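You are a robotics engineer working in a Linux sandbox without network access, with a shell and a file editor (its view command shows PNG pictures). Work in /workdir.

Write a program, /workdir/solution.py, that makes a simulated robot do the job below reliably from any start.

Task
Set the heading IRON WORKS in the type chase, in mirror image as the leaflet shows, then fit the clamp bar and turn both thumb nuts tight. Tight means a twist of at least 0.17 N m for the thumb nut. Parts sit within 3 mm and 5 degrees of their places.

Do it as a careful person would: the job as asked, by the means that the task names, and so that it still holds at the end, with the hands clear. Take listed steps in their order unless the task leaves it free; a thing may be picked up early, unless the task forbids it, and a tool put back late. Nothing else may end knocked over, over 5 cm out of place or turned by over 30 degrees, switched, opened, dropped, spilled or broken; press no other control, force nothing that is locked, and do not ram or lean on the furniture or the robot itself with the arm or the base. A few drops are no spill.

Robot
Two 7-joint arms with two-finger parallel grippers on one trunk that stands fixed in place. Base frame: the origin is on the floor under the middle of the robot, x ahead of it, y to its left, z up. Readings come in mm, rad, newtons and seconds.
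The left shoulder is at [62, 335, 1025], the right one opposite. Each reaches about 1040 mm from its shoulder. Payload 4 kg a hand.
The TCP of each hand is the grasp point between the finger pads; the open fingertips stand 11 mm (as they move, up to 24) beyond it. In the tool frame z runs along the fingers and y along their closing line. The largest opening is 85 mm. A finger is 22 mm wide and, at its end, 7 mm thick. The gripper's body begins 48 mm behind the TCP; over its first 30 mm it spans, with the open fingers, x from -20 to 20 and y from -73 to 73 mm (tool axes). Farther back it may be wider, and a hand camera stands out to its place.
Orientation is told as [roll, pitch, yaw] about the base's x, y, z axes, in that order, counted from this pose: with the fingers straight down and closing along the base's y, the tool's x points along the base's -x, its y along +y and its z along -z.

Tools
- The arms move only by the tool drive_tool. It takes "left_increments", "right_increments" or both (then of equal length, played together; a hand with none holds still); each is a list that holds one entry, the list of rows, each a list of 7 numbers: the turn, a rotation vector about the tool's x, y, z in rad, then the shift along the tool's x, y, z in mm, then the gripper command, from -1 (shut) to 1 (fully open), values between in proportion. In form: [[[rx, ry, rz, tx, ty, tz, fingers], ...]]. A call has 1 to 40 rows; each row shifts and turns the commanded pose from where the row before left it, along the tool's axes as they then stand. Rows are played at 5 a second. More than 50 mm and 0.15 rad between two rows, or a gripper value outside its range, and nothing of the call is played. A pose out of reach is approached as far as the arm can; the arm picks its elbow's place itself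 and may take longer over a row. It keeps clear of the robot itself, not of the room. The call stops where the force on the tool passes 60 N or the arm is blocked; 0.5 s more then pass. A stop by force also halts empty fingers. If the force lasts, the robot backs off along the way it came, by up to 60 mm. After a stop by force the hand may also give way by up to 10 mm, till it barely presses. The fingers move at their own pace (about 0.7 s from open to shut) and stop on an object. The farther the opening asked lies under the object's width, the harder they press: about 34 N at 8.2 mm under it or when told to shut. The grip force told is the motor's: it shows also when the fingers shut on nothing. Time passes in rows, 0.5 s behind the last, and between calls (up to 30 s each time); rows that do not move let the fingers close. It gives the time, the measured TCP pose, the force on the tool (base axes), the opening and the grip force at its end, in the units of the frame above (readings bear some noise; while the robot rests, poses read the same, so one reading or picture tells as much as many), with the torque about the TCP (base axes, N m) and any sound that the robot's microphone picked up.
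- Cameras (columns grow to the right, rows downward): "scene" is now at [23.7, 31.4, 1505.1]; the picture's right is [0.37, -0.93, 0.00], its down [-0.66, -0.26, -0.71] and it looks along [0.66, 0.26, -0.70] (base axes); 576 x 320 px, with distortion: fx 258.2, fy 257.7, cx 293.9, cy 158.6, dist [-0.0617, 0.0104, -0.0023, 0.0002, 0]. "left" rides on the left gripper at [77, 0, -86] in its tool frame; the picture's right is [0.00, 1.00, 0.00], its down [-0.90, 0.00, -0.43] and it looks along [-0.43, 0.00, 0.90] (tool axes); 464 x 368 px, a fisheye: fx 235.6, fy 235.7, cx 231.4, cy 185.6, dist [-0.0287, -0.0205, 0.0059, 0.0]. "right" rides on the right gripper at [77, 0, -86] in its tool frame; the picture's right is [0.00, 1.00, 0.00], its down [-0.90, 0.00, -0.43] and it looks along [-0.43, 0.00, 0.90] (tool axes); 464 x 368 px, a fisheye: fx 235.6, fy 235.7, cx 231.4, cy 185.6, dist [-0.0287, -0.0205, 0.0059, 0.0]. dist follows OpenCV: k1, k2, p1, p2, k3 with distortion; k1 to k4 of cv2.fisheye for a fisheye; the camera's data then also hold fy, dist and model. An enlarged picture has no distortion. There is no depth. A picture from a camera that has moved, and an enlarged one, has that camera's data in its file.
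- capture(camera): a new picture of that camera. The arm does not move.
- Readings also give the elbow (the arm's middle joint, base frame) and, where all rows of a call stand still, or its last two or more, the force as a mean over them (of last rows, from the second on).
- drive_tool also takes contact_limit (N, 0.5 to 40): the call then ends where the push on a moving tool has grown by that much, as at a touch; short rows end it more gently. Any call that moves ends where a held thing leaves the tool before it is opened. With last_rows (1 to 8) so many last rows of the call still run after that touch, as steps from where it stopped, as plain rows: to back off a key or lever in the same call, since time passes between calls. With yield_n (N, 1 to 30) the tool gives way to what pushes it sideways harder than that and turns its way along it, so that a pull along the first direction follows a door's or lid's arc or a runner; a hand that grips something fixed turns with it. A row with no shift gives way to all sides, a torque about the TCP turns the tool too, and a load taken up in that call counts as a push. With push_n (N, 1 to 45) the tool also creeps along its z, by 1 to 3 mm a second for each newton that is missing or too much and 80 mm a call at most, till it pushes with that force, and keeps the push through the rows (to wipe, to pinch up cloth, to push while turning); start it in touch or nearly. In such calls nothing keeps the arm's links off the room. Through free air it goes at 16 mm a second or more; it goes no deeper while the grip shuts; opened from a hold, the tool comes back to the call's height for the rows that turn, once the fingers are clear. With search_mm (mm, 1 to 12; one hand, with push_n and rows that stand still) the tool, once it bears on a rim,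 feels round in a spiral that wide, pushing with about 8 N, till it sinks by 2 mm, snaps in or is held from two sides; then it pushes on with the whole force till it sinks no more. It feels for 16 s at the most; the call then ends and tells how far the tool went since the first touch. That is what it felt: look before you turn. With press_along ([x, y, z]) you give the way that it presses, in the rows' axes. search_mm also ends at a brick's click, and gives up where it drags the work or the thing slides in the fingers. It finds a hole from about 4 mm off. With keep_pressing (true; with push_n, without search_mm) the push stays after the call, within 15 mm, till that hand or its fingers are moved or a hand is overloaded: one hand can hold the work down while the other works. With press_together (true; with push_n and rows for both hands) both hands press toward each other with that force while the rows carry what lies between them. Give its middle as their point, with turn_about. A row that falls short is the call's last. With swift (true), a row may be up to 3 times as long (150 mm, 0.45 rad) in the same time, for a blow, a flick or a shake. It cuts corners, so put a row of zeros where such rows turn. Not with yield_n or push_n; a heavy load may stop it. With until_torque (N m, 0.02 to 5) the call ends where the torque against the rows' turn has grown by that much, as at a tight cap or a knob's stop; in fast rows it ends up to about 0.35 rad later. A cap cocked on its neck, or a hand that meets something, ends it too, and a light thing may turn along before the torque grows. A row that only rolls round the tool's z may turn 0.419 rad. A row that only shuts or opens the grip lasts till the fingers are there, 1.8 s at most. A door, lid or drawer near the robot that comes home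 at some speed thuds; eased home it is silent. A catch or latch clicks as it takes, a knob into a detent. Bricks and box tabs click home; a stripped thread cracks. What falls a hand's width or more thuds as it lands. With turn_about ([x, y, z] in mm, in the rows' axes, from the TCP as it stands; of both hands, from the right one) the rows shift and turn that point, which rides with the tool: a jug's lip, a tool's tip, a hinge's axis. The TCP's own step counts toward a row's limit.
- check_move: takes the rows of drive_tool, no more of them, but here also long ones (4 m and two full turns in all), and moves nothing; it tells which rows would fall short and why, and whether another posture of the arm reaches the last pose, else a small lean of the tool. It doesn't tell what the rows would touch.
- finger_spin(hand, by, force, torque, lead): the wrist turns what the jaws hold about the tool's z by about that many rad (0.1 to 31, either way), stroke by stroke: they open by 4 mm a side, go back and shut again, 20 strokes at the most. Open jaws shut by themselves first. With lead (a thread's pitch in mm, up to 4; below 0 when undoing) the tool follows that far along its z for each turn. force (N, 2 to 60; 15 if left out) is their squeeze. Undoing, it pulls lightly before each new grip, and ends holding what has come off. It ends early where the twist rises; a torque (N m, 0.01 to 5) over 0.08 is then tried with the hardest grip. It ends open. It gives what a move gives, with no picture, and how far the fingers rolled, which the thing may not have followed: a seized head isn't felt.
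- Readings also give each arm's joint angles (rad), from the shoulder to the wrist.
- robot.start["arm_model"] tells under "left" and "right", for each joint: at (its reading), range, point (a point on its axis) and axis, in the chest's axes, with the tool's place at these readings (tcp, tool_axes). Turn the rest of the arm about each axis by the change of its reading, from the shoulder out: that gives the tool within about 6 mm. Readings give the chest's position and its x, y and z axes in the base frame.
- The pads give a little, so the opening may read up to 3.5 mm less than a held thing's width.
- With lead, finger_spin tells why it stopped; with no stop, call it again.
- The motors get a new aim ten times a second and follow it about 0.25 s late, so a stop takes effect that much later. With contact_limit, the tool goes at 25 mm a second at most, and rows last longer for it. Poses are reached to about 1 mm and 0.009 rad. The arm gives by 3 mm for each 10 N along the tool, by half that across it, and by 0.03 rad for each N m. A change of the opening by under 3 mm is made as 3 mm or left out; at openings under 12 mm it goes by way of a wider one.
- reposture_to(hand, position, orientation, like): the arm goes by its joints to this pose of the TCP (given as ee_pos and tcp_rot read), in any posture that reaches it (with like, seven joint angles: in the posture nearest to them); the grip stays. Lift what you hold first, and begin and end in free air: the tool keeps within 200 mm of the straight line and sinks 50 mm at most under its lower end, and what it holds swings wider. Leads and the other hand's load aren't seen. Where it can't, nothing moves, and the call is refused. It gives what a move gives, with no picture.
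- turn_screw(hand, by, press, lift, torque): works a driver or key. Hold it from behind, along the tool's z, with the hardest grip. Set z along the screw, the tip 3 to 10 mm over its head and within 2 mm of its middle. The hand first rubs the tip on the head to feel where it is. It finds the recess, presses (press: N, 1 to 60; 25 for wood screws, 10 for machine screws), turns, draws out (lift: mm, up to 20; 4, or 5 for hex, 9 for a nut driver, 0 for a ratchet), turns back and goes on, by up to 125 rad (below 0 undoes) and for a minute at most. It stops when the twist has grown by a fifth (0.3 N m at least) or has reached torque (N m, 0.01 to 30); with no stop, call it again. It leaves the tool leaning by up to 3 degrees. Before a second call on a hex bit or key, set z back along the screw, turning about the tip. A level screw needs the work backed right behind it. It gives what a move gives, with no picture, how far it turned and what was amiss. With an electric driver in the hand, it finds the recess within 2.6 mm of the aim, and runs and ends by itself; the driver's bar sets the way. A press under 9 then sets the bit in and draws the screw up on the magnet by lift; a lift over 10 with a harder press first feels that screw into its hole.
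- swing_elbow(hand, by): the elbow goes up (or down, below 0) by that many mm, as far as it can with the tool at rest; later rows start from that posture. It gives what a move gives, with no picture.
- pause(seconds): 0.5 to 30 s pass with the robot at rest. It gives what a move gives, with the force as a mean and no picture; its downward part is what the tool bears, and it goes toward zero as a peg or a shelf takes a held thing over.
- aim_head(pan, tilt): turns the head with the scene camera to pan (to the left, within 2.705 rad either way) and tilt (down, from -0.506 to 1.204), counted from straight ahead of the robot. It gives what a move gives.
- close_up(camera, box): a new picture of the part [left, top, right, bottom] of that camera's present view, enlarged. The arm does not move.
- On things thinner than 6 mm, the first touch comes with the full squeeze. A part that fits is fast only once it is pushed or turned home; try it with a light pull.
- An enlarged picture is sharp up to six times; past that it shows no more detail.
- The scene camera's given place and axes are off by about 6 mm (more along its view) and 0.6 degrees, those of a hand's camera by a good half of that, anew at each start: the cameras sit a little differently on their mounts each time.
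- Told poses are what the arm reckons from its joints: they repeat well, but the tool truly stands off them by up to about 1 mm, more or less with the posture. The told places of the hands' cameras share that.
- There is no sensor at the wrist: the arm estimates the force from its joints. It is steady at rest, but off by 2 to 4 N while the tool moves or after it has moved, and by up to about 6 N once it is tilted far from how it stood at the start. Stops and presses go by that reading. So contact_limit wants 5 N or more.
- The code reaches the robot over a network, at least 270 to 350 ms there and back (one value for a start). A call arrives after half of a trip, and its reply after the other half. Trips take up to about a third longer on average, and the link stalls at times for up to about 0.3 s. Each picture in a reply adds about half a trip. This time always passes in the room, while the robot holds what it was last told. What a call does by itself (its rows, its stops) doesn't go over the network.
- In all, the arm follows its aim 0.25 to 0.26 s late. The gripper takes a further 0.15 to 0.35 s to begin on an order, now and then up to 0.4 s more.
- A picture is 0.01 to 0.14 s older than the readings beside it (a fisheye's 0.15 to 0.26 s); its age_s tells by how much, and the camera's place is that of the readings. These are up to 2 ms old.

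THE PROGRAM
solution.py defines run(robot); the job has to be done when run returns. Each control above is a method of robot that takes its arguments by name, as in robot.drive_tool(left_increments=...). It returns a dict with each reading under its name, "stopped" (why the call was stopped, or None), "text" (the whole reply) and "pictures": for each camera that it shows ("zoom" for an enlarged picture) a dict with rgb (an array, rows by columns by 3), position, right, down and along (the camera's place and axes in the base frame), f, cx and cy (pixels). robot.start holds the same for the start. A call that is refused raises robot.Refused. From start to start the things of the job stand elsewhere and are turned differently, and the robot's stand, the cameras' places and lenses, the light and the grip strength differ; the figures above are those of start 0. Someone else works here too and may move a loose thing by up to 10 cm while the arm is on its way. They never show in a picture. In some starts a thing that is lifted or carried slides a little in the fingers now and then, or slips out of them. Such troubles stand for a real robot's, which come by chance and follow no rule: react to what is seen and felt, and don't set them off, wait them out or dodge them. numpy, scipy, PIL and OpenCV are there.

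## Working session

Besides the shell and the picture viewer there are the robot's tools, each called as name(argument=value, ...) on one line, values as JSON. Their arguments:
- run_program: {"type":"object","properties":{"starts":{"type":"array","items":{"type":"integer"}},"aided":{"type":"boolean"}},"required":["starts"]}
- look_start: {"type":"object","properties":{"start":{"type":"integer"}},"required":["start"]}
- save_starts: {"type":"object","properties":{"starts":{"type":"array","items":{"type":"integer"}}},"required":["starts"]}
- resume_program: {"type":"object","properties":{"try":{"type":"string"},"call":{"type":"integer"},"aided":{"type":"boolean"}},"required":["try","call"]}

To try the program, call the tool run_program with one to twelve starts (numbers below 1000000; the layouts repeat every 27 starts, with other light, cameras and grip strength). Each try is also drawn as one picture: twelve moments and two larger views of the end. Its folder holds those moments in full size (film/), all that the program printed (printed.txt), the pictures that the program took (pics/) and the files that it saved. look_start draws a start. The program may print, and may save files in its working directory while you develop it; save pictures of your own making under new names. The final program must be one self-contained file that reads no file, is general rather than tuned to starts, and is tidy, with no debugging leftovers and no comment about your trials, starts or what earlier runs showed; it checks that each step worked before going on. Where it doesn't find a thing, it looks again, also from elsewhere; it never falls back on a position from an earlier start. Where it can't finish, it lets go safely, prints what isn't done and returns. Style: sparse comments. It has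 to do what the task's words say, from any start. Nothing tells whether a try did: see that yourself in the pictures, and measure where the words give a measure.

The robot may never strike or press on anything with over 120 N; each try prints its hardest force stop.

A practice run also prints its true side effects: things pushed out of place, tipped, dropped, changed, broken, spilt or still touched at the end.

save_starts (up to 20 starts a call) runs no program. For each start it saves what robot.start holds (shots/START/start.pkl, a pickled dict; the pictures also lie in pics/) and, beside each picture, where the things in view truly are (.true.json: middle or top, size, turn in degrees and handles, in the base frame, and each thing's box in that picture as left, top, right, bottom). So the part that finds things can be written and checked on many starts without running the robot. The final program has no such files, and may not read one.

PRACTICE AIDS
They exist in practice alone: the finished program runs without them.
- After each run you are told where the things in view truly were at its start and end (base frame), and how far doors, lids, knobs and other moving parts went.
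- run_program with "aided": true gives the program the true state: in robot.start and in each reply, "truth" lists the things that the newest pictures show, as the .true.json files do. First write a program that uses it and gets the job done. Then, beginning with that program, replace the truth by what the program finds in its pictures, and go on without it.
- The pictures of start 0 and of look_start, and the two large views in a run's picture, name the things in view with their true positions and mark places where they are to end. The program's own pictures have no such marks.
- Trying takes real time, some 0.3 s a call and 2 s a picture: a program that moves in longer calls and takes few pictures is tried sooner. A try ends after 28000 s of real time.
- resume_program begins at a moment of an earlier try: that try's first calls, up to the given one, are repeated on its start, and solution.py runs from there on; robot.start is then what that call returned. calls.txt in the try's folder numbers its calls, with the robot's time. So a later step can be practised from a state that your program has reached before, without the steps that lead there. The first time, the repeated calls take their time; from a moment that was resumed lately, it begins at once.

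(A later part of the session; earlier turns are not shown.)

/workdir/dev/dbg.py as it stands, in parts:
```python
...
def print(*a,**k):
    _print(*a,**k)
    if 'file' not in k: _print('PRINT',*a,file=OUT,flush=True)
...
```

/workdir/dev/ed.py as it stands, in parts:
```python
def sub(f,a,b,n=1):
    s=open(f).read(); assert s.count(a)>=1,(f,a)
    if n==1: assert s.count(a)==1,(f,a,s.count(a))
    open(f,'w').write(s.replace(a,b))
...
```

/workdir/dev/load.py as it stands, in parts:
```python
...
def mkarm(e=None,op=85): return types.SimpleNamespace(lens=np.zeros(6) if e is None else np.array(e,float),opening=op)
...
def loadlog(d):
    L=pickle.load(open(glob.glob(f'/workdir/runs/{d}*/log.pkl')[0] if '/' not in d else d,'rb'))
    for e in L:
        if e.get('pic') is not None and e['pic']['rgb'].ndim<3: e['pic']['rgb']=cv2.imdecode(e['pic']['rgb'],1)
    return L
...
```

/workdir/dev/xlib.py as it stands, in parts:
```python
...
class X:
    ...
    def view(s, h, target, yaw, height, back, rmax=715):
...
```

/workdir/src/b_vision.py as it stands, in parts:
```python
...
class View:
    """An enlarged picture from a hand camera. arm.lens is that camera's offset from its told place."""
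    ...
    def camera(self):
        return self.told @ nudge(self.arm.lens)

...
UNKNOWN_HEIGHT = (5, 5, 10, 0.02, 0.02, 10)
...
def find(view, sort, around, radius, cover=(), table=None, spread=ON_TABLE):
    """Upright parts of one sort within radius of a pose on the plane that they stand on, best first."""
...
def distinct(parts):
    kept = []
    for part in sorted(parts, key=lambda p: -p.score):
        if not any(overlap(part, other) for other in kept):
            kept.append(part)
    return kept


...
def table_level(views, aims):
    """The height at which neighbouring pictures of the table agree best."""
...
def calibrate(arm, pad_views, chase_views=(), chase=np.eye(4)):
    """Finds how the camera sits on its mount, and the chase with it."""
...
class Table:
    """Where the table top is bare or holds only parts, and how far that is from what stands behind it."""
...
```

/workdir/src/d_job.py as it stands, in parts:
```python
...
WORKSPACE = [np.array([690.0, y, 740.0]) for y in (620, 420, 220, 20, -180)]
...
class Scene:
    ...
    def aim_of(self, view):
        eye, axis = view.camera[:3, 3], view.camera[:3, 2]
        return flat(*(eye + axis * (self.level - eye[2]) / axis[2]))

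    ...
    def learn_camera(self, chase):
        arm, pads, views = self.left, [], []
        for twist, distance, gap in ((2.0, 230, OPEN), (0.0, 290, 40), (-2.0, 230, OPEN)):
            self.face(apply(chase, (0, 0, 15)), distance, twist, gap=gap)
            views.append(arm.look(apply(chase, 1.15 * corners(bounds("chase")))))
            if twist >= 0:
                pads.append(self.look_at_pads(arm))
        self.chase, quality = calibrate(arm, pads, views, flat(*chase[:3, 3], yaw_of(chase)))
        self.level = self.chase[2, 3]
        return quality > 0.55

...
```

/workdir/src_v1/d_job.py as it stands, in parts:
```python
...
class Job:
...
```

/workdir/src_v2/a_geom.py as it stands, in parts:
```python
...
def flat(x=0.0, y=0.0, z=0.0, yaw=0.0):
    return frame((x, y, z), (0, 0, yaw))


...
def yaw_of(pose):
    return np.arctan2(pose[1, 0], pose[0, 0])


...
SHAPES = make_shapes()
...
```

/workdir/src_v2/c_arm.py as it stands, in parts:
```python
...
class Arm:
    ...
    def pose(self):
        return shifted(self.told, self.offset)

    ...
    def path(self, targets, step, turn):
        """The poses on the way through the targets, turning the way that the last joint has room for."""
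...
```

```bash
cd /workdir && cat src/f_job.py; cat dev/dbg.py; cat dev/build.py dev/ed.py dev/xr.py dev/sum.sh
```

```text
# ---------------------------------------------------------------- the job

class Job(Handler):
    def run(self):
        for _ in range(5 * len(STEPS)):
            if not self.todo or self.setbacks > 9:
                break
            step = self.todo[0]
            try:
                if self.table is None:
                    self.survey()
                self.put_right()
                if step is self.todo[0]:
                    self.fit(step)
                    self.done.add(step)
                    self.setbacks = 0
                    self.disturbed = self.todo[:1] == [BAR]
            except (Trouble, self.robot.Refused) as trouble:
                print(f"{step.name}: {trouble}; trying again")
                self.setbacks += 1
            except DeadEnd as trouble:
                print(f"{step.name}: {trouble}")
                break

    def finish(self):
        """Lets go, checks the whole work once more and takes the hands away."""
        for action in (self.empty_hand, self.inspect, lambda: self.park(self.active or self.left)):
            try:
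                action()
            except (Trouble, self.robot.Refused) as trouble:
                print(trouble)
        print("Not done: " + ", ".join(step.name for step in self.todo) if self.todo else "All is set and tight.")

    def inspect(self):
        if self.done:
            views = self.look_over_chase()
            for step in set(self.done):
                part = self.measure(step, views)
                if part is None or norm(self.offset(step, part)) > 3:
                    self.done.remove(step)

    # ------------------------------------------------------------ putting things right

    def empty_hand(self):
        if self.held:
            pose = self.free_place(self.held, self.grasp, face_up(self.held))
            if pose is None:
                raise Trouble("there is no room to put it down")
            self.put_down(pose)

    def put_right(self):
        """Deals with whatever is held, lost or astray in the chase."""
        self.empty_hand()
        for _ in range(2 * len(STEPS)):
            self.find_lost()
            strays = [part for part in self.loose if self.on_chase(part)]
            if strays:
                self.shift(max(strays, key=lambda part: 5 * part.centre[2] - apply(inv(self.chase), part.centre)[0]))
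                self.disturbed = True
            elif self.disturbed:
                self.take_stock()
            else:
                return

    def look_over_chase(self):
        for _ in range(2):
            views = list(itertools.islice(self.look_from_sides(self.spot(self.chase, 20), 0.5), 2))
            if self.track_chase(views):
                return views
            self.find_chase()
        raise Trouble("the chase is not to be seen")

    def take_stock(self):
        """Checks the type that is set; closes gaps in it, and takes back the steps of what has left its channel."""
        views = self.look_over_chase()
        self.disturbed = False
        for line in TYPE_LINES if BAR not in self.done else ():
            line = [step for step in line if step in self.done]
            parts = [self.measure(step, views) or self.measure(step, views, 70) for step in line]
            if None in parts:
                for step, part in list(zip(line, parts))[parts.index(None):]:
                    self.done.remove(step)
                    if part:
                        self.loose.append(part)
                    else:
                        self.lose(Part(step.kind, self.chase @ step.place))
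            elif parts:
                self.close_gap(line[-1], parts[-1])

    # ------------------------------------------------------------ bringing the chase within reach

    def chase_in_reach(self, chase, margin=0.0):
        away = chase[:3, 3] - self.left.shoulder
        chase = shifted(chase, margin * away * [1, 1, 0] / norm(away[:2]))
        return all(self.fitting_grips(step, chase)[1] for step in self.todo)

    def draw_chase_near(self):
        arm = self.left
        toward = arm.bearing(self.chase[:3, 3]) + PI
        plans = []
        for angle in toward + np.arange(-4, 5) / 5:
            ways = (d * np.array([np.cos(angle), np.sin(angle), 0]) for d in range(10, 200, 4))
            way = next((w for w in ways if self.chase_in_reach(shifted(self.chase, w), 8)), None)
            if way is not None:
                swept = [(shifted(self.chase, t * way), SHAPES["chase"].box) for t in (0.3, 0.65, 1)]
                blockers = [part for part in self.loose if any(
                    box_distance(apply(inv(pose), part.centre), box) < norm(part.shape.size[:2]) / 2 + 8
                    for pose, box in swept)]
                cost = norm(way) + sum(4 if part.kind in NEEDED else 500 for part in blockers)
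                plans.append((cost, way, swept, blockers))
        if not plans:
            raise Trouble("the chase cannot be brought within reach")
        _, way, swept, blockers = min(plans, key=lambda plan: plan[0])
        if blockers:
            return self.shift(blockers[0], keep_off=swept)
        options = [(abs(x) / 20 + abs(y) / 15 + 10 * abs(lean), arm,
                    pinch(width, x, y, FLOOR + 2 + 11 * abs(lean), yaw, lean), width)
                   for y, width in ((0, 14.5), (46.3, 17.4), (-46.3, 17.4)) for x in range(-25, 70, 15)
                   for yaw in (0, PI) for lean in (0, 0.2, -0.2, 0.4, -0.4)]
        options += [(8 + 10 * abs(lean), arm, pinch(14, WALL + 7, y, FLOOR + 2 + 11 * abs(lean), yaw, lean), 14)
                    for y in (LINE_Y, -LINE_Y) for yaw in (PI / 2, -PI / 2) for lean in (0, 0.2, -0.2)]
        obstacles = [part.solid for part in self.loose] + self.fitted()
        for grasp in self.workable(Part("chase", self.chase), options, obstacles, 40):
            end = shifted(self.chase @ grasp.grip, way)
            if arm.slack(end) > 0 and self.clearance(end, grasp.width + 8, obstacles) > 1:
                return self.drag_chase(grasp, way)
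        raise Trouble("the chase cannot be gripped")

    def drag_chase(self, grasp, way):
        arm = grasp.arm
        self.go(arm, raised(self.chase @ grasp.grip, HOVER), grasp.width + 10)
        if not self.track_chase([arm.look_round(self.spot(self.chase), 0.6)]):
            return self.find_chase()
        hand = self.chase @ grasp.grip
        arm.move(raised(hand, 22), settle=1)
        self.disturbed = True
        if arm.drive(hand, contact_limit=8) and arm.pose[2, 3] > hand[2, 3] + 2:
            raise Trouble("the fingers met something over the chase")
        arm.fingers(0)
        if abs(arm.opening - grasp.width) < 3:
            arm.drive(shifted(hand, way * (1 + 2 / norm(way))), shifted(hand, way), step=6.0)
            self.chase = shifted(self.chase, (arm.pose[:3, 3] - hand[:3, 3]) * [1, 1, 0])
        arm.fingers(grasp.width + 8)
        self.go(arm, raised(arm.aim, HOVER + 20), grasp.width + 8)
        if not self.track_chase([arm.look_round(self.spot(self.chase), 0.6)]):
            self.find_chase()
        self.disturbed = False

    # ------------------------------------------------------------ fitting

    def fit(self, step):
        for _ in range(12):
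            if self.chase_in_reach(self.chase, 0 if self.done else 5):
                break
            self.draw_chase_near()
            self.find_lost()
        self.take(step)
        seen = self.inspect_hold()
        self.carry(self.chase @ step.place)
        self.line_up(seen)
        self.disturbed = True
        dict(bar=self.fit_bar, nut=self.fit_nut).get(step.kind, self.fit_block)(step)

    def look_at_hold(self):
        """A close picture of the held part, its pose in the hand by that picture, and how well that fits."""
        part = self.held
        view = self.left.look(apply(part.pose, corners(np.add(bounds(part.kind), [[-7], [7]]))))
        pose, quality = refine([view], part.shape, part.pose, (3, 0.4, 3, 0.3, 10, 0.5),
                               middle=view.hand @ flat(z=5 - fingertip(self.grasp.width)),
                               starts=guesses((-3, 0, 3), z=(1, -2, -5), pitch=(-12, 0, 12)))
        return view, inv(view.hand) @ pose, quality

    def inspect_hold(self):
        """While the part still stands, learns where along the pads it sits."""
        part, grasp = self.held, self.grasp
        view, seen, quality = self.look_at_hold()
        if quality < 0.35:
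            self.lose(self.release(grasp.spare))
            raise Trouble("the fingers hold something else than was expected")
        middle = view.hand @ flat(z=5 - fingertip(grasp.width))
        pose, _ = refine([view], part.shape, part.pose, (2, 0.4, 0.05, 0.1, 0.1, 0.5), middle=middle,
                         starts=guesses((-2, 0, 2)))
        grasp.grip = grasp.grip @ flat(x=-(inv(middle) @ pose @ inv(part.pose) @ middle)[0, 3])
        return seen

    def line_up(self, seen):
        """Allows for any slide of the held part, and checks the chase under it."""
        arm, part, grasp = self.left, self.held, self.grasp
        _, now, quality = self.look_at_hold()
        slide = now @ inv(seen)
        tips = np.array([0, 0, 5 - fingertip(grasp.width)])
        shift, turn = apply(slide, tips) - tips, rotation_vector(slide)[1]
        if quality > 0.35 and (norm(shift) > 1.5 or abs(turn) > 0.07):
            grasp.grip = grasp.grip @ inv(frame(tips + shift * [1, 0, 1], (0, turn, 0)) @ frame(-tips))
            part.pose = arm.pose @ inv(grasp.grip)
        if quality < 0.35 or abs(shift[0]) > 3 or abs(shift[2]) > 5 or abs(turn) > 0.2:
            raise Trouble("it has slid in the fingers")
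        if not self.track_chase([arm.look_round(apply(arm.pose, (-15, 0, -60)), 0.62)], [part.solid]):
            self.disturbed = True
            self.find_chase()
            raise Trouble("the chase is not where it was")

    def at(self, step, x=0.0, y=0.0, z=0.0):
        return self.chase @ flat(x, y, z) @ step.place

    def height(self, step):
        return self.offset(step, self.held)[2]

    def check(self, step):
        """Lifts the hand off the part just fitted, and measures that part."""
        arm, place = self.left, self.at(step)
        arm.move(raised(arm.aim, 35))
        views = [arm.look_round(apply(place, (0, 0, 12)), 0.55)]
        self.track_chase(views, [(place, bounds(step.kind))])
        part = self.measure(step, views) or self.measure(step, self.look_over_chase())
        if part is None:
            self.done.discard(step)
            self.lose(Part(step.kind, place))
            raise Trouble("it is not seen in its place")
        return part

    def fit_block(self, step):
        # Pressing down bends the arm outward, so a block goes in more easily from the robot's side.
        inward = -np.sign(self.chase[:2, 1] @ self.left.wrist(self.chase)[:2])
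        for x, y in ((-3, 0.4 * inward), (-4.5, 1.4 * inward), (-6, -inward)):
            self.bear(self.at(step, x, y, 26), settle=1)
            self.left.arrived()
            self.bear(self.at(step, x, y, 13), contact_limit=8, settle=0)
            if self.height(step) < 17:
                self.bear(self.at(step, x, y, 0.4), contact_limit=22)
            if self.height(step) < 3.5:
                break
        else:
            raise Trouble("it did not go into the channel")
        self.push_along(3 - self.offset(step, self.held)[0], 9)
        self.release(4.0)
        self.close_gap(step, self.check(step))

    def push_along(self, distance, force):
        arm = self.left
        way = distance * self.chase[:3, 0]
        arm.drive(shifted(arm.aim, way), contact_limit=force, step=max(1.0, abs(distance) / 25))

    def shut_hand_at(self, tips, height):
        """Takes the shut fingers to above a pose of their tips, and returns the hand's pose down there."""
        arm = self.left
        hands = [tips @ flat(z=fingertip(0), yaw=yaw) for yaw in (0, PI)]
        hand = max(hands, key=lambda hand: min(self.slack(arm, hand, height), self.room(hand, 0)))
        self.go(arm, raised(hand, height), 0)
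        return hand

    def close_gap(self, step, part):
        """Pushes a line of type up to the end wall by its last block."""
        arm = self.left
        for _ in range(2):
            gap = -self.offset(step, part)[0]
            if gap < 1.5:
                return
            hand = self.shut_hand_at(self.at(step, -gap - part.shape.size[0] / 2 - 13.5, z=5), 45)
            arm.drive(hand, contact_limit=8)
            if arm.pose[2, 3] < hand[2, 3] + 8:
                self.push_along(gap + 5, 14)
                arm.drive(shifted(arm.pose, -2 * self.chase[:3, 0]), settle=0)
            arm.move(raised(arm.aim, 25), settle=0)
            arm.gap = 34.0
            part = self.check(step)

    def fit_bar(self, step):
        arm = self.left
        self.bear(self.at(step, -0.3, z=24), settle=1)
        arm.arrived()
        self.bear(self.at(step, -0.3, z=14.3), contact_limit=8)
        if self.height(step) > 17.5:
            self.bear(push_n=9, search_mm=3)
            arm.aim = arm.pose
        if self.height(step) > 17.5:
            raise Trouble("it did not go over the studs")
        self.release(6.0)
        part = self.check(step)
        if self.offset(step, part)[2] > 2 and not self.press_bar(step):
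            self.lose(part)
            raise Trouble("it does not sit flat")

    def press_bar(self, step):
        arm = self.left
        hand = self.shut_hand_at(self.at(step) @ flat(HOLE_X, 0, 10, PI / 2), 35)
        arm.drive(raised(hand, -3), contact_limit=15)
        seated = arm.pose[2, 3] < hand[2, 3] + 2
        self.rise(arm)
        return seated

    def fit_nut(self, step):
        self.bear(self.at(step, z=14), settle=1)
        self.left.arrived()
        self.bear(self.at(step, z=5), contact_limit=6, step=2.0)
        self.held = None
        for _ in range(3):
            twist = self.run_down(step)
            if self.offset(step, self.check(step))[2] < 1.5 and twist >= TIGHT:
                return
            self.span_nut(step)
        raise DeadEnd("it does not run down tight")

    def span_nut(self, step):
        """Sets the open fingers round a nut, high enough to stay off the bar while they follow it down."""
        arm = self.left
        arm.move(flat(*self.at(step, z=5.5 + fingertip(24))[:3, 3], split(arm.aim)[0]))

    def run_down(self, step):
        """Turns a nut down its stud, and returns the twist that it has taken."""
        for _ in range(5):
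            stopped = self.left.spin(TORQUE)
            if stopped:
                told = re.search(r"([\d.]+) N m", stopped)
                return TORQUE if "torque asked" in stopped else float(told[1]) if told else 0.0
            self.span_nut(step)
        return 0.0


def run(robot):
    job = Job(robot)
    job.run()
    job.finish()
import pickle, sys, time, traceback
np.set_printoptions(precision=2, suppress=True, linewidth=220)
LOG=[]; OUT=open('trace.txt','w')
def tr(*a): print(*a,file=OUT,flush=True)
def kind_of(n): return {'type chase':'chase','spacing block':'spacer','clamp bar':'bar','thumb nut':'nut'}.get(n, n[7].upper() if n.startswith('letter') else None)
class Spy:
    def __init__(s,r): s.r=r; s.start=r.start; s.Refused=r.Refused; s.n=0; s.job=None
    def __getattr__(s,n):
        def f(**k):
            r=getattr(s.r,n)(**k); s.n+=1
            fr=sys._getframe(1); st=[]
            while fr:
                if fr.f_code.co_name not in ('play','drive','move','look','look_round','run','attempt','fit','w','<module>','_run','bear','<genexpr>','<lambda>') and fr.f_code.co_filename==sys._getframe(0).f_code.co_filename: st.append(fr.f_code.co_name)
                fr=fr.f_back
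            tag='<'.join(st[:4]); j=s.job
            if n=='close_up':
                a=j.left if k['camera']=='left' else j.right; p=dict(r['pictures']['zoom']); p['rgb']=cv2.imencode('.png',p['rgb'])[1]
                LOG.append(dict(n=s.n,tag=tag,pic=p,truth=r.get('truth'),opening=a.opening,side=a.side,lens=a.lens.copy(),chase=j.chase,level=j.level,done=[STEPS.index(q) for q in j.done],held=j.held and (j.held.kind,j.grasp.grip.copy()),loose=[(p.kind,p.pose,p.score) for p in j.loose],lost=[(p.kind,p.pose) for p in j.lost]))
                tr(s.n,'pic',len(LOG)-1,tag)
            elif n!='check_move':
                h='left' if 'left_increments' in k or k.get('hand')=='left' else 'right'
                snd=[l for l in r['text'].split('\n') if 'sound' in l.lower() or 'heard' in l.lower()]
                tr(s.n,tag,h[0],'t',r['clock'],r[h+'_ee_pos'],'F',r[h+'_ft_force'],'op',r[h+'_opening'],'q7',round(r[h+'_joint angles'][6],1),(r['stopped'] or '')[:70],*snd,*[f'{q}={r[q]}' for q in ('fingers rolled','strokes') if q in r])
            return r
        return f
def _wrap(name,after):
    old=getattr(Job,name)
    def w(self,*a,**k):
        r=old(self,*a,**k); after(self,r,*a,**k); return r
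    setattr(Job,name,w)
def _pp(p): return (p.kind,*[round(float(v),1) for v in p.centre],'up',*[round(float(v),2) for v in p.pose[2,:3]],'yaw',round(float(np.degrees(yaw_of(p.pose)))),'q',round(float(p.score),2))
_wrap('survey',lambda j,r:tr('SURVEY level',round(j.level,2),'lens',j.left.lens,[(p.kind,*map(int,p.pose[:2,3]),round(float(p.score),2)) for p in j.loose]))
_wrap('measure',lambda j,r,s,v,*a:tr('MEASURE',s.name,a,r and (j.offset(s,r),round(float(wrap(yaw_of(inv(j.chase@s.place)@r.pose),r.shape.period))*100,1),'q',round(float(r.score),2))))
_wrap('look_at_hold',lambda j,r:tr('HOLD',j.held.kind,(r[1]@j.grasp.grip)[:3,3],rotation_vector(r[1]@j.grasp.grip)*100,'q',round(r[2],2)))
_wrap('track_chase',lambda j,r,*a:tr('CHASE',r,j.chase[:3,3],round(np.degrees(yaw_of(j.chase)),1)))
_wrap('locate',lambda j,r,*a:tr('LOCATE',a[0],r and _pp(j.loose[-1])))
_wrap('lose',lambda j,r,p:tr('LOSE',_pp(p)))
_wrap('recheck',lambda j,r,p,g:tr('RECHECK',r,_pp(p),g.arm.side,g.spare))
_wrap('seek',lambda j,r,k,*a:tr('SEEK',[_pp(p) for p in j.loose if p.kind==k]))
_print=print
def print(*a,**k):
    _print(*a,**k)
    if 'file' not in k: _print('PRINT',*a,file=OUT,flush=True)
_run=run; _init=Job.__init__
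def _i(self,robot): _init(self,robot); robot.job=self
Job.__init__=_i
def run(robot):
    t=time.time(); c=time.process_time()
    try: _run(Spy(robot))
    finally: pickle.dump(LOG,open('log.pkl','wb')); tr('real',round(time.time()-t),'cpu',round(time.process_time()-c))
import glob,sys
extra=sys.argv[1:]
s=''.join(open(f).read() for f in sorted(glob.glob('/workdir/src/[a-y]_*.py'))).rstrip()+'\n'
for f in extra: s+='\n\n'+open(f).read()
open('/workdir/solution.py','w').write(s)
compile(s,'solution.py','exec'); print(len(s.splitlines()),'lines')
def sub(f,a,b,n=1):
    s=open(f).read(); assert s.count(a)>=1,(f,a)
    if n==1: assert s.count(a)==1,(f,a,s.count(a))
    open(f,'w').write(s.replace(a,b))
def between(f,a,b,new):
    s=open(f).read(); i=s.index(a); j=s.index(b,i); open(f,'w').write(s[:i]+new+s[j:])
A,B,C,D,E,F=['/workdir/src/'+n for n in ('a_geom.py','b_vision.py','c_arm.py','d_job.py','e_hands.py','f_job.py')]
import pickle, json, glob
np.set_printoptions(precision=2, suppress=True, linewidth=220)
def restore(robot, folder, call, cls=None):
    d=f'/workdir/runs/{folder}/'
    st=dict(robot.start); pics={}
    for s in ('left','right'):
        p=json.load(open(d+f'pics/000_{s}.json')); p['rgb']=np.zeros((368,464,3),np.uint8); pics[s]=p
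    st['pictures']=pics
    class R:
        start=st; Refused=robot.Refused
        def __getattr__(s,n): return getattr(robot,n)
    L=[e for e in pickle.load(open(d+'log.pkl','rb')) if e['n']<=call+3]; e=L[-1]
    r=R(); r=globals()['Spy'](r) if 'Spy' in globals() else r
    j=Job(r); j.left.lens=[q for q in L if q['side']=='left'][-1]['lens']; j.chase=e['chase']; j.level=e['level']; j.done={STEPS[i] for i in e['done']}
    j.loose=[Part(*q) for q in e['loose']]; j.active=j.left
    views=[]
    for q in L[:5]:
        q['pic']['rgb']=cv2.imdecode(q['pic']['rgb'],1); j.left.opening,op=q['opening'],j.left.opening; views.append(View(q['pic'],j.left)); j.left.opening=op
    c0=[q for q in L if q['chase'] is not None][0]['chase']
    j.table=Table(views,flat(*WORKSPACE[2][:2],j.level),c0)
    l0=[q for q in L if q['loose']][0]['loose']
    j.firm_ground=cv2.convexHull(np.float32([q[1][:3,3] for q in l0]+list(apply(c0,corners(bounds('chase')))))[:,:2].copy())
    if e['held'] and j.left.squeeze>5:
        k,g=e['held']; w=dict(bar=46,nut=24).get(k,30); j.grasp=Grasp(j.left,g,w,12); j.left.gap=w-10
    j.left.look_round(j.spot(j.chase),0.3)
    if j.grasp: j.held=Part(k,j.left.pose@inv(g))
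    return j
#!/bin/bash
for d in "$@"; do for f in /workdir/runs/$d*/trace.txt; do echo "== $f $(tail -1 $f)"
grep "PRINT\|LOSE\|LOCATE\|SEEK\|RECHECK False\|CHASE False\|stopped in\|close_gap<\|press_bar<\|None\|spin<" $f | grep -v "fit_nut l .*stopped in\|push_along<fit_block" | cut -c1-210; done; done
```

```bash
cd /workdir && cat dev/load.py dev/tmeas.py dev/ttrack.py dev/plan.py dev/final.py; ls runs; ls runs/016*
```

```text
import glob,pickle,time,json,types
G={}
for f in sorted(glob.glob('/workdir/src/[a-y]_*.py')): exec(compile(open(f).read(),f,'exec'),G)
globals().update({k:v for k,v in G.items() if not k.startswith('__')})
np.set_printoptions(precision=2,suppress=True,linewidth=200)
def kind_of(n): return {'type chase':'chase','spacing block':'spacer','clamp bar':'bar','thumb nut':'nut'}.get(n, n[7].upper() if n.startswith('letter') else None)
def mkarm(e=None,op=85): return types.SimpleNamespace(lens=np.zeros(6) if e is None else np.array(e,float),opening=op)
def overlay(view,items,z=2,cover=()):
    im=cv2.resize((255*(view.rgb/255)**.7).astype(np.uint8),None,fx=z,fy=z,interpolation=cv2.INTER_CUBIC)
    for shape,pose in items:
        local=inv(view.camera)@pose; s=visible_samples(view,shape,local,cover)
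        for uv in view.pixels(apply(local,s[:,:3])): cv2.circle(im,tuple(int(q) for q in (uv+.5)*z),1,(0,255,0),-1)
    return im[...,::-1].copy()
def loadlog(d):
    L=pickle.load(open(glob.glob(f'/workdir/runs/{d}*/log.pkl')[0] if '/' not in d else d,'rb'))
    for e in L:
        if e.get('pic') is not None and e['pic']['rgb'].ndim<3: e['pic']['rgb']=cv2.imdecode(e['pic']['rgb'],1)
    return L
def viewof(e,lens=None): return View(e['pic'],mkarm(e['lens'] if lens is None else lens,e['opening']))
import sys; sys.path.insert(0,'dev')
from load import *
def scene(e):
    j=Job.__new__(Job); j.chase=e['chase']; j.level=e['level']; j.done={STEPS[i] for i in e['done']}; j.loose=[Part(*q) for q in e['loose']]; j.held=None; return j
if __name__=='__main__':
  for d in sys.argv[1:]:
    L=loadlog(d)
    for i,e in enumerate(L):
        if e['tag'].startswith('check') or (e['tag'].startswith('look_from_sides<look_over') and L[i-1]['tag']==e['tag']):
            j=scene(e); V=[viewof(e)]+([viewof(L[i-1])] if 'look_over' in e['tag'] else []); ok=j.track_chase(V)
            steps=[j.todo[0]] if len(V)==1 else [s for s in STEPS if s in j.done]
            out=[]
            for s in steps:
                p=j.measure(s,V); out.append(f'{s.kind[:3]}:{j.offset(s,p)[0]:.1f}/{p.score:.2f}' if p else s.kind+':None')
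            print(i,len(V),ok,*out)
import sys; sys.path.insert(0,'dev')
from tmeas import *
rng=np.random.default_rng(0)
for d in sys.argv[1:]:
    L=loadlog(d); print(d); T=0; n=0; out=[]
    for i,e in enumerate(L):
        if e['tag'].startswith('check') or e['tag']=='line_up':
            j=scene(e); v=viewof(e)
            if not j.todo: continue
            st=j.todo[0]
            cover=[(v.hand@inv(e['held'][1]),bounds(e['held'][0]))] if e['held'] else [(j.chase@st.place,bounds(st.kind))]
            c0=j.chase; t=time.time(); ok=j.track_chase([v],cover); T+=time.time()-t; n+=1; c1=j.chase
            q=refine([v],chase_with(j.done),c1,(5,5,.12,.02,.02,10),cover,(.6,))[1]; errs=[]
            for k in range(3):
                j.chase=c1@flat(*rng.uniform(-5,5,2),0,rng.uniform(-.03,.03)); ok2=j.track_chase([v],cover); o=(inv(c1)@j.chase)[:2,3]
                if norm(o)>.6 or not ok2: errs.append((ok2,o.round(1)))
            print(i,e['tag'][:8],st.kind,ok,(inv(c0)@c1)[:2,3].round(1),round(q,2),*errs) if errs or q<.62 or apart(c0,c1)>.7 else out.append(q)
    print('time',T/n,'q',np.percentile(out,[0,25,50,100]))
import sys; sys.path.insert(0,'dev')
from load import *
def layout(n):
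    T={}
    for f in glob.glob(f'/workdir/shots/{n}/**/*.true.json',recursive=True):
        t=json.load(open(f)); t=t.get('things',t) if isinstance(t,dict) else t
        for q in t: T[(q['name'],round(q['centre'][0]),round(q['centre'][1]))]=q
    P=[Part(kind_of(t['name']),flat(*t['centre'][:2],740,np.radians(t['yaw']))) for t in T.values() if kind_of(t['name'])]
    for k,x in (('E',690),('M',770)):
        if not any(p.kind==k for p in P): P.append(Part(k,flat(x,560,740,-PI/2)))
    return P
class FJob(Job):
    def __init__(s,n,rng=None):
        st=pickle.load(open(f'/workdir/shots/{n}/start.pkl','rb')); Job.__init__(s,types.SimpleNamespace(start=st))
        P=layout(n); s.chase=[p for p in P if p.kind=='chase'][0].pose; s.loose=[p for p in P if p.kind!='chase']; s.level=740.; s.ev=[]; s.c0=s.chase.copy()
        t=Table.__new__(Table); t.middle=flat(690,220,740); Y,X=np.mgrid[-700:701:4,-700:701:4]; X=X+690; Y=Y+220
        xb=max(858,max([p.pose[0,3] for p in s.loose if p.pose[1,3]>237])+38)
        top=(X>485)&(Y<790)&~((X>xb)&(Y>250))&~((X>868)&(Y>-184)&(Y<=250))&(X<1000)
        t.inside=ndimage.distance_transform_edt(top)*4; b=~top&np.maximum.accumulate(top,axis=1); t.room=(ndimage.distance_transform_edt(~b)-ndimage.distance_transform_edt(b))*4; s.table=t; s.active=s.left
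        if rng is not None:
            for p in s.loose:
                if p.kind in 'EM' or rng.random()>.3: continue
                for _ in range(20):
                    a=rng.uniform(0,2*PI); q=flat(*(p.pose[:2,3]+rng.uniform(30,100)*np.array([np.cos(a),np.sin(a)])),740,rng.uniform(-PI,PI)); r=norm(p.shape.size[:2])/2
                    if t.margin(q[:3,3])>r+10 and all(box_distance(apply(inv(o),q[:3,3]),b)>r+8 for o,b in s.obstacles(p)): p.pose=q; break
        spots=[p.centre for p in s.loose]+list(apply(s.chase,corners(bounds("chase")))); s.firm_ground=cv2.convexHull(np.float32(spots)[:,:2].copy())
    def recheck(s,part,g): s.active=g.arm; return True
    def pick(s,part,g): s.loose.remove(part); s.held,s.grasp=part,g
    def put_down(s,pose):
        l=split(s.grasp.grip)[1][1]; s.ev.append(f'{s.held.kind[:3]}{s.grasp.arm.side[0].upper()}{l:.1f}'); s.held.pose=pose; s.loose.append(s.held); s.held=None
    def drag_chase(s,g,way): s.chase=shifted(s.chase,way); s.ev.append(f'CH{norm(way):.0f}')
    def seek(s,*a): raise RuntimeError('seek')
    def carry(s,pose): assert s.left.slack(pose@s.grasp.grip)>-1,'bad grip'
    def line_up(s,step): pass
    def inspect_hold(s): pass
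    def take_stock(s): s.disturbed=False
    def fit_block(s,step): s.held=None
    fit_bar=fit_nut=fit_block
    def survey(s): pass
if __name__=='__main__':
    seed=int(sys.argv[1]); N=[int(a) for a in sys.argv[2:]] or range(27)
    for n in N:
        j=FJob(n,np.random.default_rng(seed*100+n) if seed else None); t=time.time(); j.robot.Refused=KeyError
        try: j.run(); r='ok' if not j.todo else 'FAIL'
        except RuntimeError as e: st=j.todo[0]; r=f'FAIL {st.name}: {e} {[(*p.pose[:2,3].round(),round(np.degrees(yaw_of(p.pose)))) for p in j.loose+j.lost if p.kind==st.kind]}'.replace('np.float64','')
        if r!='ok' or not seed: print(n,r,' '.join(j.ev),round(time.time()-t,1),flush=True)
import sys; sys.path.insert(0,'dev')
from load import *
ims=[]
for d in sys.argv[1:]:
  for f in sorted(glob.glob(f'/workdir/runs/{d}*')):
    js=sorted(glob.glob(f+'/pics/*_zoom.json'))[-2]; im=cv2.imread(js[:-4]+'png'); s=400/max(im.shape[:2])
    im=cv2.resize(im,None,fx=s,fy=s,interpolation=cv2.INTER_AREA); c=np.zeros((400,400,3),np.uint8); c[:im.shape[0],:im.shape[1]]=im
    cv2.putText(c,f.split('/')[-1],(5,20),0,.6,(0,255,0),2); ims.append(c)
while len(ims)%min(4,len(ims)): ims.append(ims[0]*0)
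n=min(4,len(ims)); cv2.imwrite('/tmp/a.png',np.vstack([np.hstack(ims[i:i+n]) for i in range(0,len(ims),n)]))
002_start1
004_start1
005_start3
006_start3
007_start9
008_start18
009_start0
009_start12
009_start15
009_start16
010_start21
011_start3
012_start12
012_start16
012_start3
013_start21
013_start3
014_start21
015_start21
016_start37
016_start52
runs/016_start37:
calls.txt
film
film.png
log.pkl
pics
printed.txt
solution.py
trace.txt

runs/016_start52:
calls.txt
film
film.png
log.pkl
pics
printed.txt
solution.py
trace.txt
```

```bash
cd /workdir && cat > dev/tcal.py <<'EOF'
import sys; sys.path.insert(0,'dev')
from load import *
for d in sys.argv[1:]:
    L=loadlog(d); print(d,[e['tag'][:22] for e in L[:11]][4:])
    arm=mkarm(); 
    def V(e):
        arm.opening=e['opening']; return View(e['pic'],arm)
    sw=[V(e) for e in L[:5]]; pads=[V(e) for e in L[5:11] if e['tag'].startswith('look_at_pads')]; cv=[V(e) for e in L[5:11] if e['tag'].startswith('learn_camera')]
    level=table_level(sw,WORKSPACE)
    def aim(view):
        eye,axis=view.camera[:3,3],view.camera[:3,2]; return flat(*(eye+axis*(level-eye[2])/axis[2]))
    found=[p for v in sw for p in find(v,'chase',aim(v),250,spread=UNKNOWN_HEIGHT)]
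    c=max(found,key=lambda p:p.score).pose; print('level',level,'first',c[:3,3],np.degrees(yaw_of(c)))
    t=time.time(); c1,q=calibrate(arm,pads,cv,flat(*c[:3,3],yaw_of(c))); print(arm.lens,c1[:3,3],round(np.degrees(yaw_of(c1)),2),round(q,3),round(time.time()-t,1))
    for k in range(2):
        c1,q=calibrate(arm,pads,cv,c1); print(arm.lens,c1[:3,3],round(np.degrees(yaw_of(c1)),2),round(q,3))
    tr=L[6].get('truth')
    if tr: print('truth',[(t['centre'],t['yaw']) for t in tr if t['name']=='type chase'])
EOF
python dev/tcal.py 016_start52 016_start37 013_start21 013_start3 012_start12 012_start16; grep -i "chase" runs/016_start52/printed.txt | head
```

```text
016_start52 ['sweep<survey', 'learn_camera<survey', 'look_at_pads<learn_cam', 'learn_camera<survey', 'look_at_pads<learn_cam', 'learn_camera<survey', 'recheck<shift<draw_cha']
level 758.0 first [743.79 182.46 747.65] 174.13998122677125
[ 1.82  1.62  4.98 -0.34  0.08 -0.31] [739.4  181.53 740.48] 174.33 0.586 3.6
[ 2.51  1.4   5.69 -0.74 -0.34  0.17] [739.65 182.3  739.85] 173.97 0.786
[ 2.52  1.4   5.69 -0.74 -0.34  0.17] [739.65 182.3  739.85] 173.97 0.786
016_start37 ['sweep<survey', 'learn_camera<survey', 'look_at_pads<learn_cam', 'learn_camera<survey', 'look_at_pads<learn_cam', 'learn_camera<survey', 'recheck<shift<draw_cha']
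level 752.0 first [738.14 215.85 741.7 ] -173.9936335330158
[ 0.76 -1.83 -5.23 -0.18  0.37  0.18] [740.96 213.47 740.24] -174.56 0.868 3.2
[ 0.76 -1.84 -5.22 -0.19  0.37  0.18] [740.97 213.47 740.25] -174.56 0.87
[ 0.76 -1.84 -5.22 -0.19  0.37  0.18] [740.97 213.47 740.25] -174.56 0.87
013_start21 ['sweep<survey', 'learn_camera<survey', 'look_at_pads<learn_cam', 'learn_camera<survey', 'look_at_pads<learn_cam', 'learn_camera<survey', 'recheck<take']
level 752.0 first [709.27 264.51 743.25] -80.92271093269028
[ 0.27  0.19  1.62 -0.06  0.15 -0.61] [708.03 264.48 740.53] -80.54 0.888 3.2
[ 0.28  0.19  1.62 -0.06  0.15 -0.61] [708.02 264.48 740.53] -80.54 0.887
[ 0.27  0.19  1.63 -0.06  0.15 -0.61] [708.02 264.48 740.53] -80.54 0.889
truth [([707.0, 264.0, 755.0], -81.0)]
013_start3 ['sweep<survey', 'learn_camera<survey', 'look_at_pads<learn_cam', 'learn_camera<survey', 'look_at_pads<learn_cam', 'learn_camera<survey', 'recheck<take']
level 746.0 first [722.05 246.11 743.99] -90.46987165331777
[-0.91  2.15  2.44 -0.02  0.53 -0.26] [719.02 245.8  740.16] -90.23 0.907 3.1
[-0.91  2.15  2.44 -0.02  0.52 -0.26] [719.02 245.8  740.16] -90.23 0.914
[-0.91  2.15  2.44 -0.02  0.52 -0.26] [719.02 245.8  740.16] -90.23 0.915
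truth [([720.0, 246.0, 755.0], -90.0)]
012_start12 ['sweep<survey', 'learn_camera<survey', 'look_at_pads<learn_cam', 'learn_camera<survey', 'look_at_pads<learn_cam', 'learn_camera<survey', 'drag_chase<draw_chase_']
level 764.0 first [725.61 238.04 748.9 ] -21.22829699040127
[ 1.54  0.6   7.53  0.12 -0.31 -0.34] [724.81 238.03 740.6 ] -21.03 0.905 3.0
[ 1.54  0.6   7.53  0.12 -0.31 -0.34] [724.81 238.03 740.6 ] -21.02 0.905
[ 1.54  0.6   7.53  0.12 -0.31 -0.34] [724.81 238.03 740.6 ] -21.02 0.905
truth [([725.0, 237.0, 755.0], -21.0)]
012_start16 ['sweep<survey', 'learn_camera<survey', 'look_at_pads<learn_cam', 'learn_camera<survey', 'look_at_pads<learn_cam', 'learn_camera<survey', 'recheck<take']
level 746.0 first [692.77 244.38 742.4 ] -97.24746400556629
[ 4.15  0.89  1.48 -0.05  0.28  0.01] [690.45 238.83 740.32] -97.24 0.912 3.1
[ 4.14  0.89  1.46 -0.05  0.28  0.  ] [690.46 238.83 740.32] -97.23 0.921
[ 4.14  0.89  1.46 -0.05  0.28  0.  ] [690.46 238.83 740.32] -97.23 0.921
truth [([691.0, 238.0, 755.0], -97.0)]
```

```bash
cd /workdir && python - <<'EOF'
import sys; sys.path.insert(0,'dev')
from ed import *
sub(D,'''        self.chase, quality = calibrate(arm, pads, views, flat(*chase[:3, 3], yaw_of(chase)))
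        self.level = self.chase[2, 3]
''','''        self.chase = flat(*chase[:3, 3], yaw_of(chase))
        for _ in range(3):
            self.chase, quality = calibrate(arm, pads, views, self.chase)
        self.level = self.chase[2, 3]
''')
EOF
cat > dev/tcal2.py <<'EOF'
import sys; sys.path.insert(0,'dev')
from load import *
rng=np.random.default_rng(1)
for d in sys.argv[1:]:
    L=loadlog(d); print(d)
    arm=mkarm(); 
    def V(e):
        arm.opening=e['opening']; return View(e['pic'],arm)
    pads=[V(e) for e in L[5:11] if e['tag'].startswith('look_at_pads')]; cv=[V(e) for e in L[5:11] if e['tag'].startswith('learn_camera')]
    c0=L[10]['chase']; c0,q=calibrate(arm,pads,cv,c0); c0,q0=calibrate(arm,pads,cv,c0)
    for k in range(6):
        c=c0@flat(*rng.uniform(-7,7,2),rng.uniform(-3,12),rng.uniform(-.025,.025)); o=(inv(c0)@c)[:3,3]; qs=[]
        for _ in range(3):
            c,q=calibrate(arm,pads,cv,c); qs.append(round(float(q),2))
        print(o,qs,(inv(c0)@c)[:3,3],round(q0,2),flush=True)
EOF
python dev/tcal2.py 016_start52 013_start21 & python dev/tcal2.py 016_start37 012_start16 > /tmp/o2; wait; cat /tmp/o2
```

```text
016_start52
[ 0.17  6.31 -0.84] [0.6, 0.79, 0.79] [-0.  0. -0.] 0.79
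[-2.63 -1.07  9.42] [0.44, 0.6, 0.79] [0.   0.   0.01] 0.79
[ 0.69 -6.61  8.3 ] [0.46, 0.78, 0.79] [-0.  0.  0.] 0.79
[-2.38  4.04  1.55] [0.78, 0.79, 0.79] [-0. -0. -0.] 0.79
[-5.12 -1.36  0.05] [0.79, 0.79, 0.79] [0. 0. 0.] 0.79
[ 3.51 -3.07  4.28] [0.73, 0.79, 0.79] [-0. -0.  0.] 0.79
013_start21
[6.46 3.15 5.12] [0.89, 0.89, 0.89] [-0. -0.  0.] 0.89
[-4.75  6.58  4.74] [0.88, 0.89, 0.89] [ 0. -0.  0.] 0.89
[1.73 3.87 6.2 ] [0.89, 0.89, 0.89] [-0. -0. -0.] 0.89
[-6.45  0.4   3.89] [0.89, 0.89, 0.89] [-0. -0. -0.] 0.89
[1.98 4.94 5.89] [0.89, 0.89, 0.89] [ 0. -0. -0.] 0.89
[4.76 0.13 4.66] [0.89, 0.89, 0.89] [-0. -0.  0.] 0.89
016_start37
[ 0.17  6.31 -0.84] [0.52, 0.87, 0.87] [ 0. -0. -0.] 0.87
[-2.63 -1.07  9.42] [0.64, 0.87, 0.87] [ 0. -0. -0.] 0.87
[ 0.69 -6.61  8.3 ] [0.49, 0.87, 0.87] [0. 0. 0.] 0.87
[-2.38  4.04  1.55] [0.87, 0.87, 0.87] [ 0. -0. -0.] 0.87
[-5.12 -1.36  0.05] [0.87, 0.87, 0.87] [ 0.  0. -0.] 0.87
[ 3.51 -3.07  4.28] [0.87, 0.87, 0.87] [-0.  0.  0.] 0.87
012_start16
[6.46 3.15 5.12] [0.72, 0.92, 0.92] [ 0.  0. -0.] 0.92
[-4.75  6.58  4.74] [0.92, 0.92, 0.92] [ 0.  0. -0.] 0.92
[1.73 3.87 6.2 ] [0.92, 0.92, 0.92] [ 0. -0. -0.] 0.92
[-6.45  0.4   3.89] [0.92, 0.92, 0.92] [ 0.  0. -0.] 0.92
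[1.98 4.94 5.89] [0.92, 0.92, 0.92] [ 0. -0. -0.] 0.92
[4.76 0.13 4.66] [0.92, 0.92, 0.92] [ 0. -0. -0.] 0.92
```

```bash
cd /workdir && sed -i 's/        for _ in range(3):\n            self.chase, quality/X/' src/d_job.py && python - <<'EOF'
import sys; sys.path.insert(0,'dev')
from ed import *
sub(D,'''        for _ in range(3):
            self.chase, quality = calibrate''','''        for _ in range(4):
            self.chase, quality = calibrate''')
EOF
cat > dev/tsurvey.py <<'EOF'
import sys; sys.path.insert(0,'dev')
from load import *
for d in sys.argv[1:]:
    L=loadlog(d); print(d)
    arm=mkarm(); 
    def V(e):
        arm.opening=e['opening']; return View(e['pic'],arm)
    sw=[V(e) for e in L[:5]]; pads=[V(e) for e in L[5:11] if e['tag'].startswith('look_at_pads')]; cv=[V(e) for e in L[5:11] if e['tag'].startswith('learn_camera')]
    c=L[10]['chase']
    for _ in range(2): c,q=calibrate(arm,pads,cv,c)
    j=Job.__new__(Job); j.chase=c; j.level=c[2,3]; j.done=set(); j.loose=[]; j.table=Table(sw,flat(*WORKSPACE[2][:2],j.level),c)
    cover=[(c,SHAPES['chase'].box)]
    al=[p for v in sw for sort in ('letter','spacer','nut','bar') for p in find(v,sort,j.aim_of(v),270,cover,j.table)]
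    print([(p.kind,*map(int,p.pose[:2,3]),round(float(p.score),2)) for p in distinct(al)])
EOF
python dev/tsurvey.py 016_start52 013_start21 012_start12 & python dev/tsurvey.py 016_start37 012_start16 013_start3 > /tmp/o2; wait; cat /tmp/o2
```

```text
016_start52
[('spacer', 731, 373, 0.89), ('spacer', 612, 281, 0.86), ('S', 694, 284, 0.78), ('nut', 554, -58, 0.73), ('E', 691, 558, 0.71), ('nut', 662, -18, 0.71), ('O', 727, 447, 0.69), ('O', 736, -69, 0.68), ('W', 723, 4, 0.66), ('bar', 598, -174, 0.66), ('K', 588, 357, 0.66), ('R', 624, 538, 0.65), ('R', 768, 302, 0.65), ('I', 584, 189, 0.64), ('M', 770, 556, 0.6)]
013_start21
[('spacer', 732, 411, 0.88), ('S', 575, 429, 0.83), ('I', 604, 330, 0.81), ('O', 544, 86, 0.77), ('E', 691, 559, 0.77), ('K', 564, -55, 0.77), ('nut', 791, 129, 0.76), ('O', 768, 492, 0.76), ('R', 571, 233, 0.76), ('N', 815, 193, 0.74), ('R', 575, 500, 0.73), ('W', 655, -127, 0.73), ('nut', 612, 78, 0.72), ('spacer', 538, 322, 0.71), ('M', 771, 560, 0.71), ('bar', 716, 57, 0.7)]
012_start12
[('spacer', 724, 367, 0.92), ('spacer', 633, 24, 0.92), ('S', 734, 641, 0.91), ('E', 689, 560, 0.89), ('N', 707, 423, 0.89), ('nut', 642, 114, 0.89), ('W', 619, -136, 0.89), ('K', 581, -3, 0.88), ('O', 512, 230, 0.88), ('O', 685, -181, 0.88), ('I', 549, 368, 0.87), ('nut', 811, -100, 0.86), ('R', 700, 80, 0.86), ('R', 572, 197, 0.83), ('bar', 727, -56, 0.8), ('M', 769, 561, 0.71)]
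016_start37
[('spacer', 558, 292, 0.91), ('spacer', 597, 140, 0.9), ('W', 744, 46, 0.88), ('S', 592, 452, 0.88), ('E', 691, 559, 0.86), ('K', 631, 348, 0.85), ('nut', 624, 19, 0.82), ('R', 676, 626, 0.81), ('O', 730, 397, 0.81), ('O', 574, -48, 0.81), ('I', 602, 188, 0.8), ('nut', 619, -174, 0.78), ('R', 714, 322, 0.78), ('bar', 681, -47, 0.72), ('N', 749, 502, 0.71), ('M', 770, 559, 0.61)]
012_start16
[('spacer', 551, -26, 0.92), ('S', 536, 475, 0.91), ('O', 668, 394, 0.9), ('O', 556, 126, 0.89), ('E', 689, 560, 0.88), ('I', 626, 546, 0.88), ('spacer', 732, 484, 0.88), ('R', 760, 397, 0.87), ('K', 582, 295, 0.86), ('W', 572, 227, 0.84), ('R', 811, 312, 0.82), ('N', 604, 466, 0.8), ('nut', 633, 88, 0.79), ('nut', 693, -33, 0.78), ('M', 769, 561, 0.77), ('bar', 579, -151, 0.75)]
013_start3
[('spacer', 625, 348, 0.91), ('spacer', 817, 413, 0.9), ('S', 752, 455, 0.88), ('I', 715, 401, 0.86), ('O', 554, -4, 0.85), ('W', 820, 229, 0.84), ('E', 690, 560, 0.83), ('R', 679, 446, 0.83), ('K', 744, 100, 0.81), ('nut', 637, 99, 0.81), ('R', 564, 375, 0.77), ('N', 678, 610, 0.77), ('nut', 669, -182, 0.76), ('bar', 662, -7, 0.71), ('O', 552, 317, 0.7), ('M', 768, 560, 0.65)]
```

```bash
cd /workdir && grep "SEEK\|RECHECK" runs/016_start52/trace.txt | cut -c1-200; python - <<'EOF'
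import sys; sys.path.insert(0,'dev')
from load import *
L=loadlog('016_start52')
ims=[cv2.resize(L[i]['pic']['rgb'][...,::-1],(640,560)) for i in range(4)]
print(L[0]['pic']['rgb'].shape)
cv2.imwrite('/tmp/a.png',np.vstack([np.hstack(ims[:2]),np.hstack(ims[2:])]))
EOF
```

```text
RECHECK True ('spacer', 611.8, 282.2, 750.0, 'up', 0.0, 0.0, 1.0, 'yaw', 74, 'q', 0.85) left 12.0
RECHECK True ('I', 586.4, 188.5, 750.5, 'up', 0.0, 0.0, 1.0, 'yaw', 131, 'q', 0.71) left 12.0
RECHECK True ('spacer', 732.1, 376.2, 750.0, 'up', 0.0, 0.0, 1.0, 'yaw', 63, 'q', 0.83) left 12.0
RECHECK True ('I', 609.3, 86.3, 750.5, 'up', 0.0, 0.0, 1.0, 'yaw', 132, 'q', 0.67) left 12.0
RECHECK True ('R', 625.4, 539.7, 750.5, 'up', -0.0, 0.0, 1.0, 'yaw', -113, 'q', 0.66) left 12.0
RECHECK True ('O', 727.5, 449.4, 750.5, 'up', 0.0, 0.0, 1.0, 'yaw', 83, 'q', 0.68) left 12.0
SEEK [('N', 640.0, 430.0, 750.5, 'up', 0.0, 0.0, 1.0, 'yaw', 71, 'q', 0.63)]
RECHECK True ('N', 640.8, 429.5, 750.5, 'up', 0.0, 0.0, 1.0, 'yaw', 71, 'q', 0.69) left 12.0
RECHECK True ('spacer', 655.0, 343.2, 750.0, 'up', 0.0, 0.0, 1.0, 'yaw', 74, 'q', 0.77) left 12.0
RECHECK True ('W', 724.9, 4.1, 750.5, 'up', 0.0, 0.0, 1.0, 'yaw', 86, 'q', 0.61) left 12.0
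RECHECK True ('W', 695.6, 57.3, 750.5, 'up', 0.0, 0.0, 1.0, 'yaw', 81, 'q', 0.68) left 12.0
RECHECK True ('O', 735.3, -66.7, 750.5, 'up', 0.0, 0.0, 1.0, 'yaw', 119, 'q', 0.69) right 12.0
RECHECK True ('O', 681.9, 55.4, 750.5, 'up', 0.0, 0.0, 1.0, 'yaw', 122, 'q', 0.63) left 12.0
RECHECK True ('R', 768.9, 303.9, 750.5, 'up', -0.0, 0.0, 1.0, 'yaw', -135, 'q', 0.71) left 12.0
RECHECK True ('K', 588.0, 355.2, 750.5, 'up', 0.0, 0.0, 1.0, 'yaw', -2, 'q', 0.64) left 12.0
RECHECK True ('K', 620.9, 344.7, 750.5, 'up', 0.0, 0.0, 1.0, 'yaw', -31, 'q', 0.67) left 12.0
RECHECK True ('S', 694.6, 284.4, 750.5, 'up', 0.0, 0.0, 1.0, 'yaw', 75, 'q', 0.79) left 12.0
RECHECK True ('bar', 596.9, -173.3, 745.5, 'up', 0.0, 0.0, 1.0, 'yaw', 120, 'q', 0.73) right 12.0
RECHECK True ('bar', 605.4, 57.5, 745.5, 'up', 0.0, 0.0, 1.0, 'yaw', 120, 'q', 0.73) left 12.0
RECHECK True ('nut', 553.6, -58.4, 746.5, 'up', 0.0, 0.0, 1.0, 'yaw', 0, 'q', 0.81) left 12.0
RECHECK True ('nut', 663.1, -17.2, 746.5, 'up', 0.0, 0.0, 1.0, 'yaw', 0, 'q', 0.75) left 12.0
(464, 464, 3)
```

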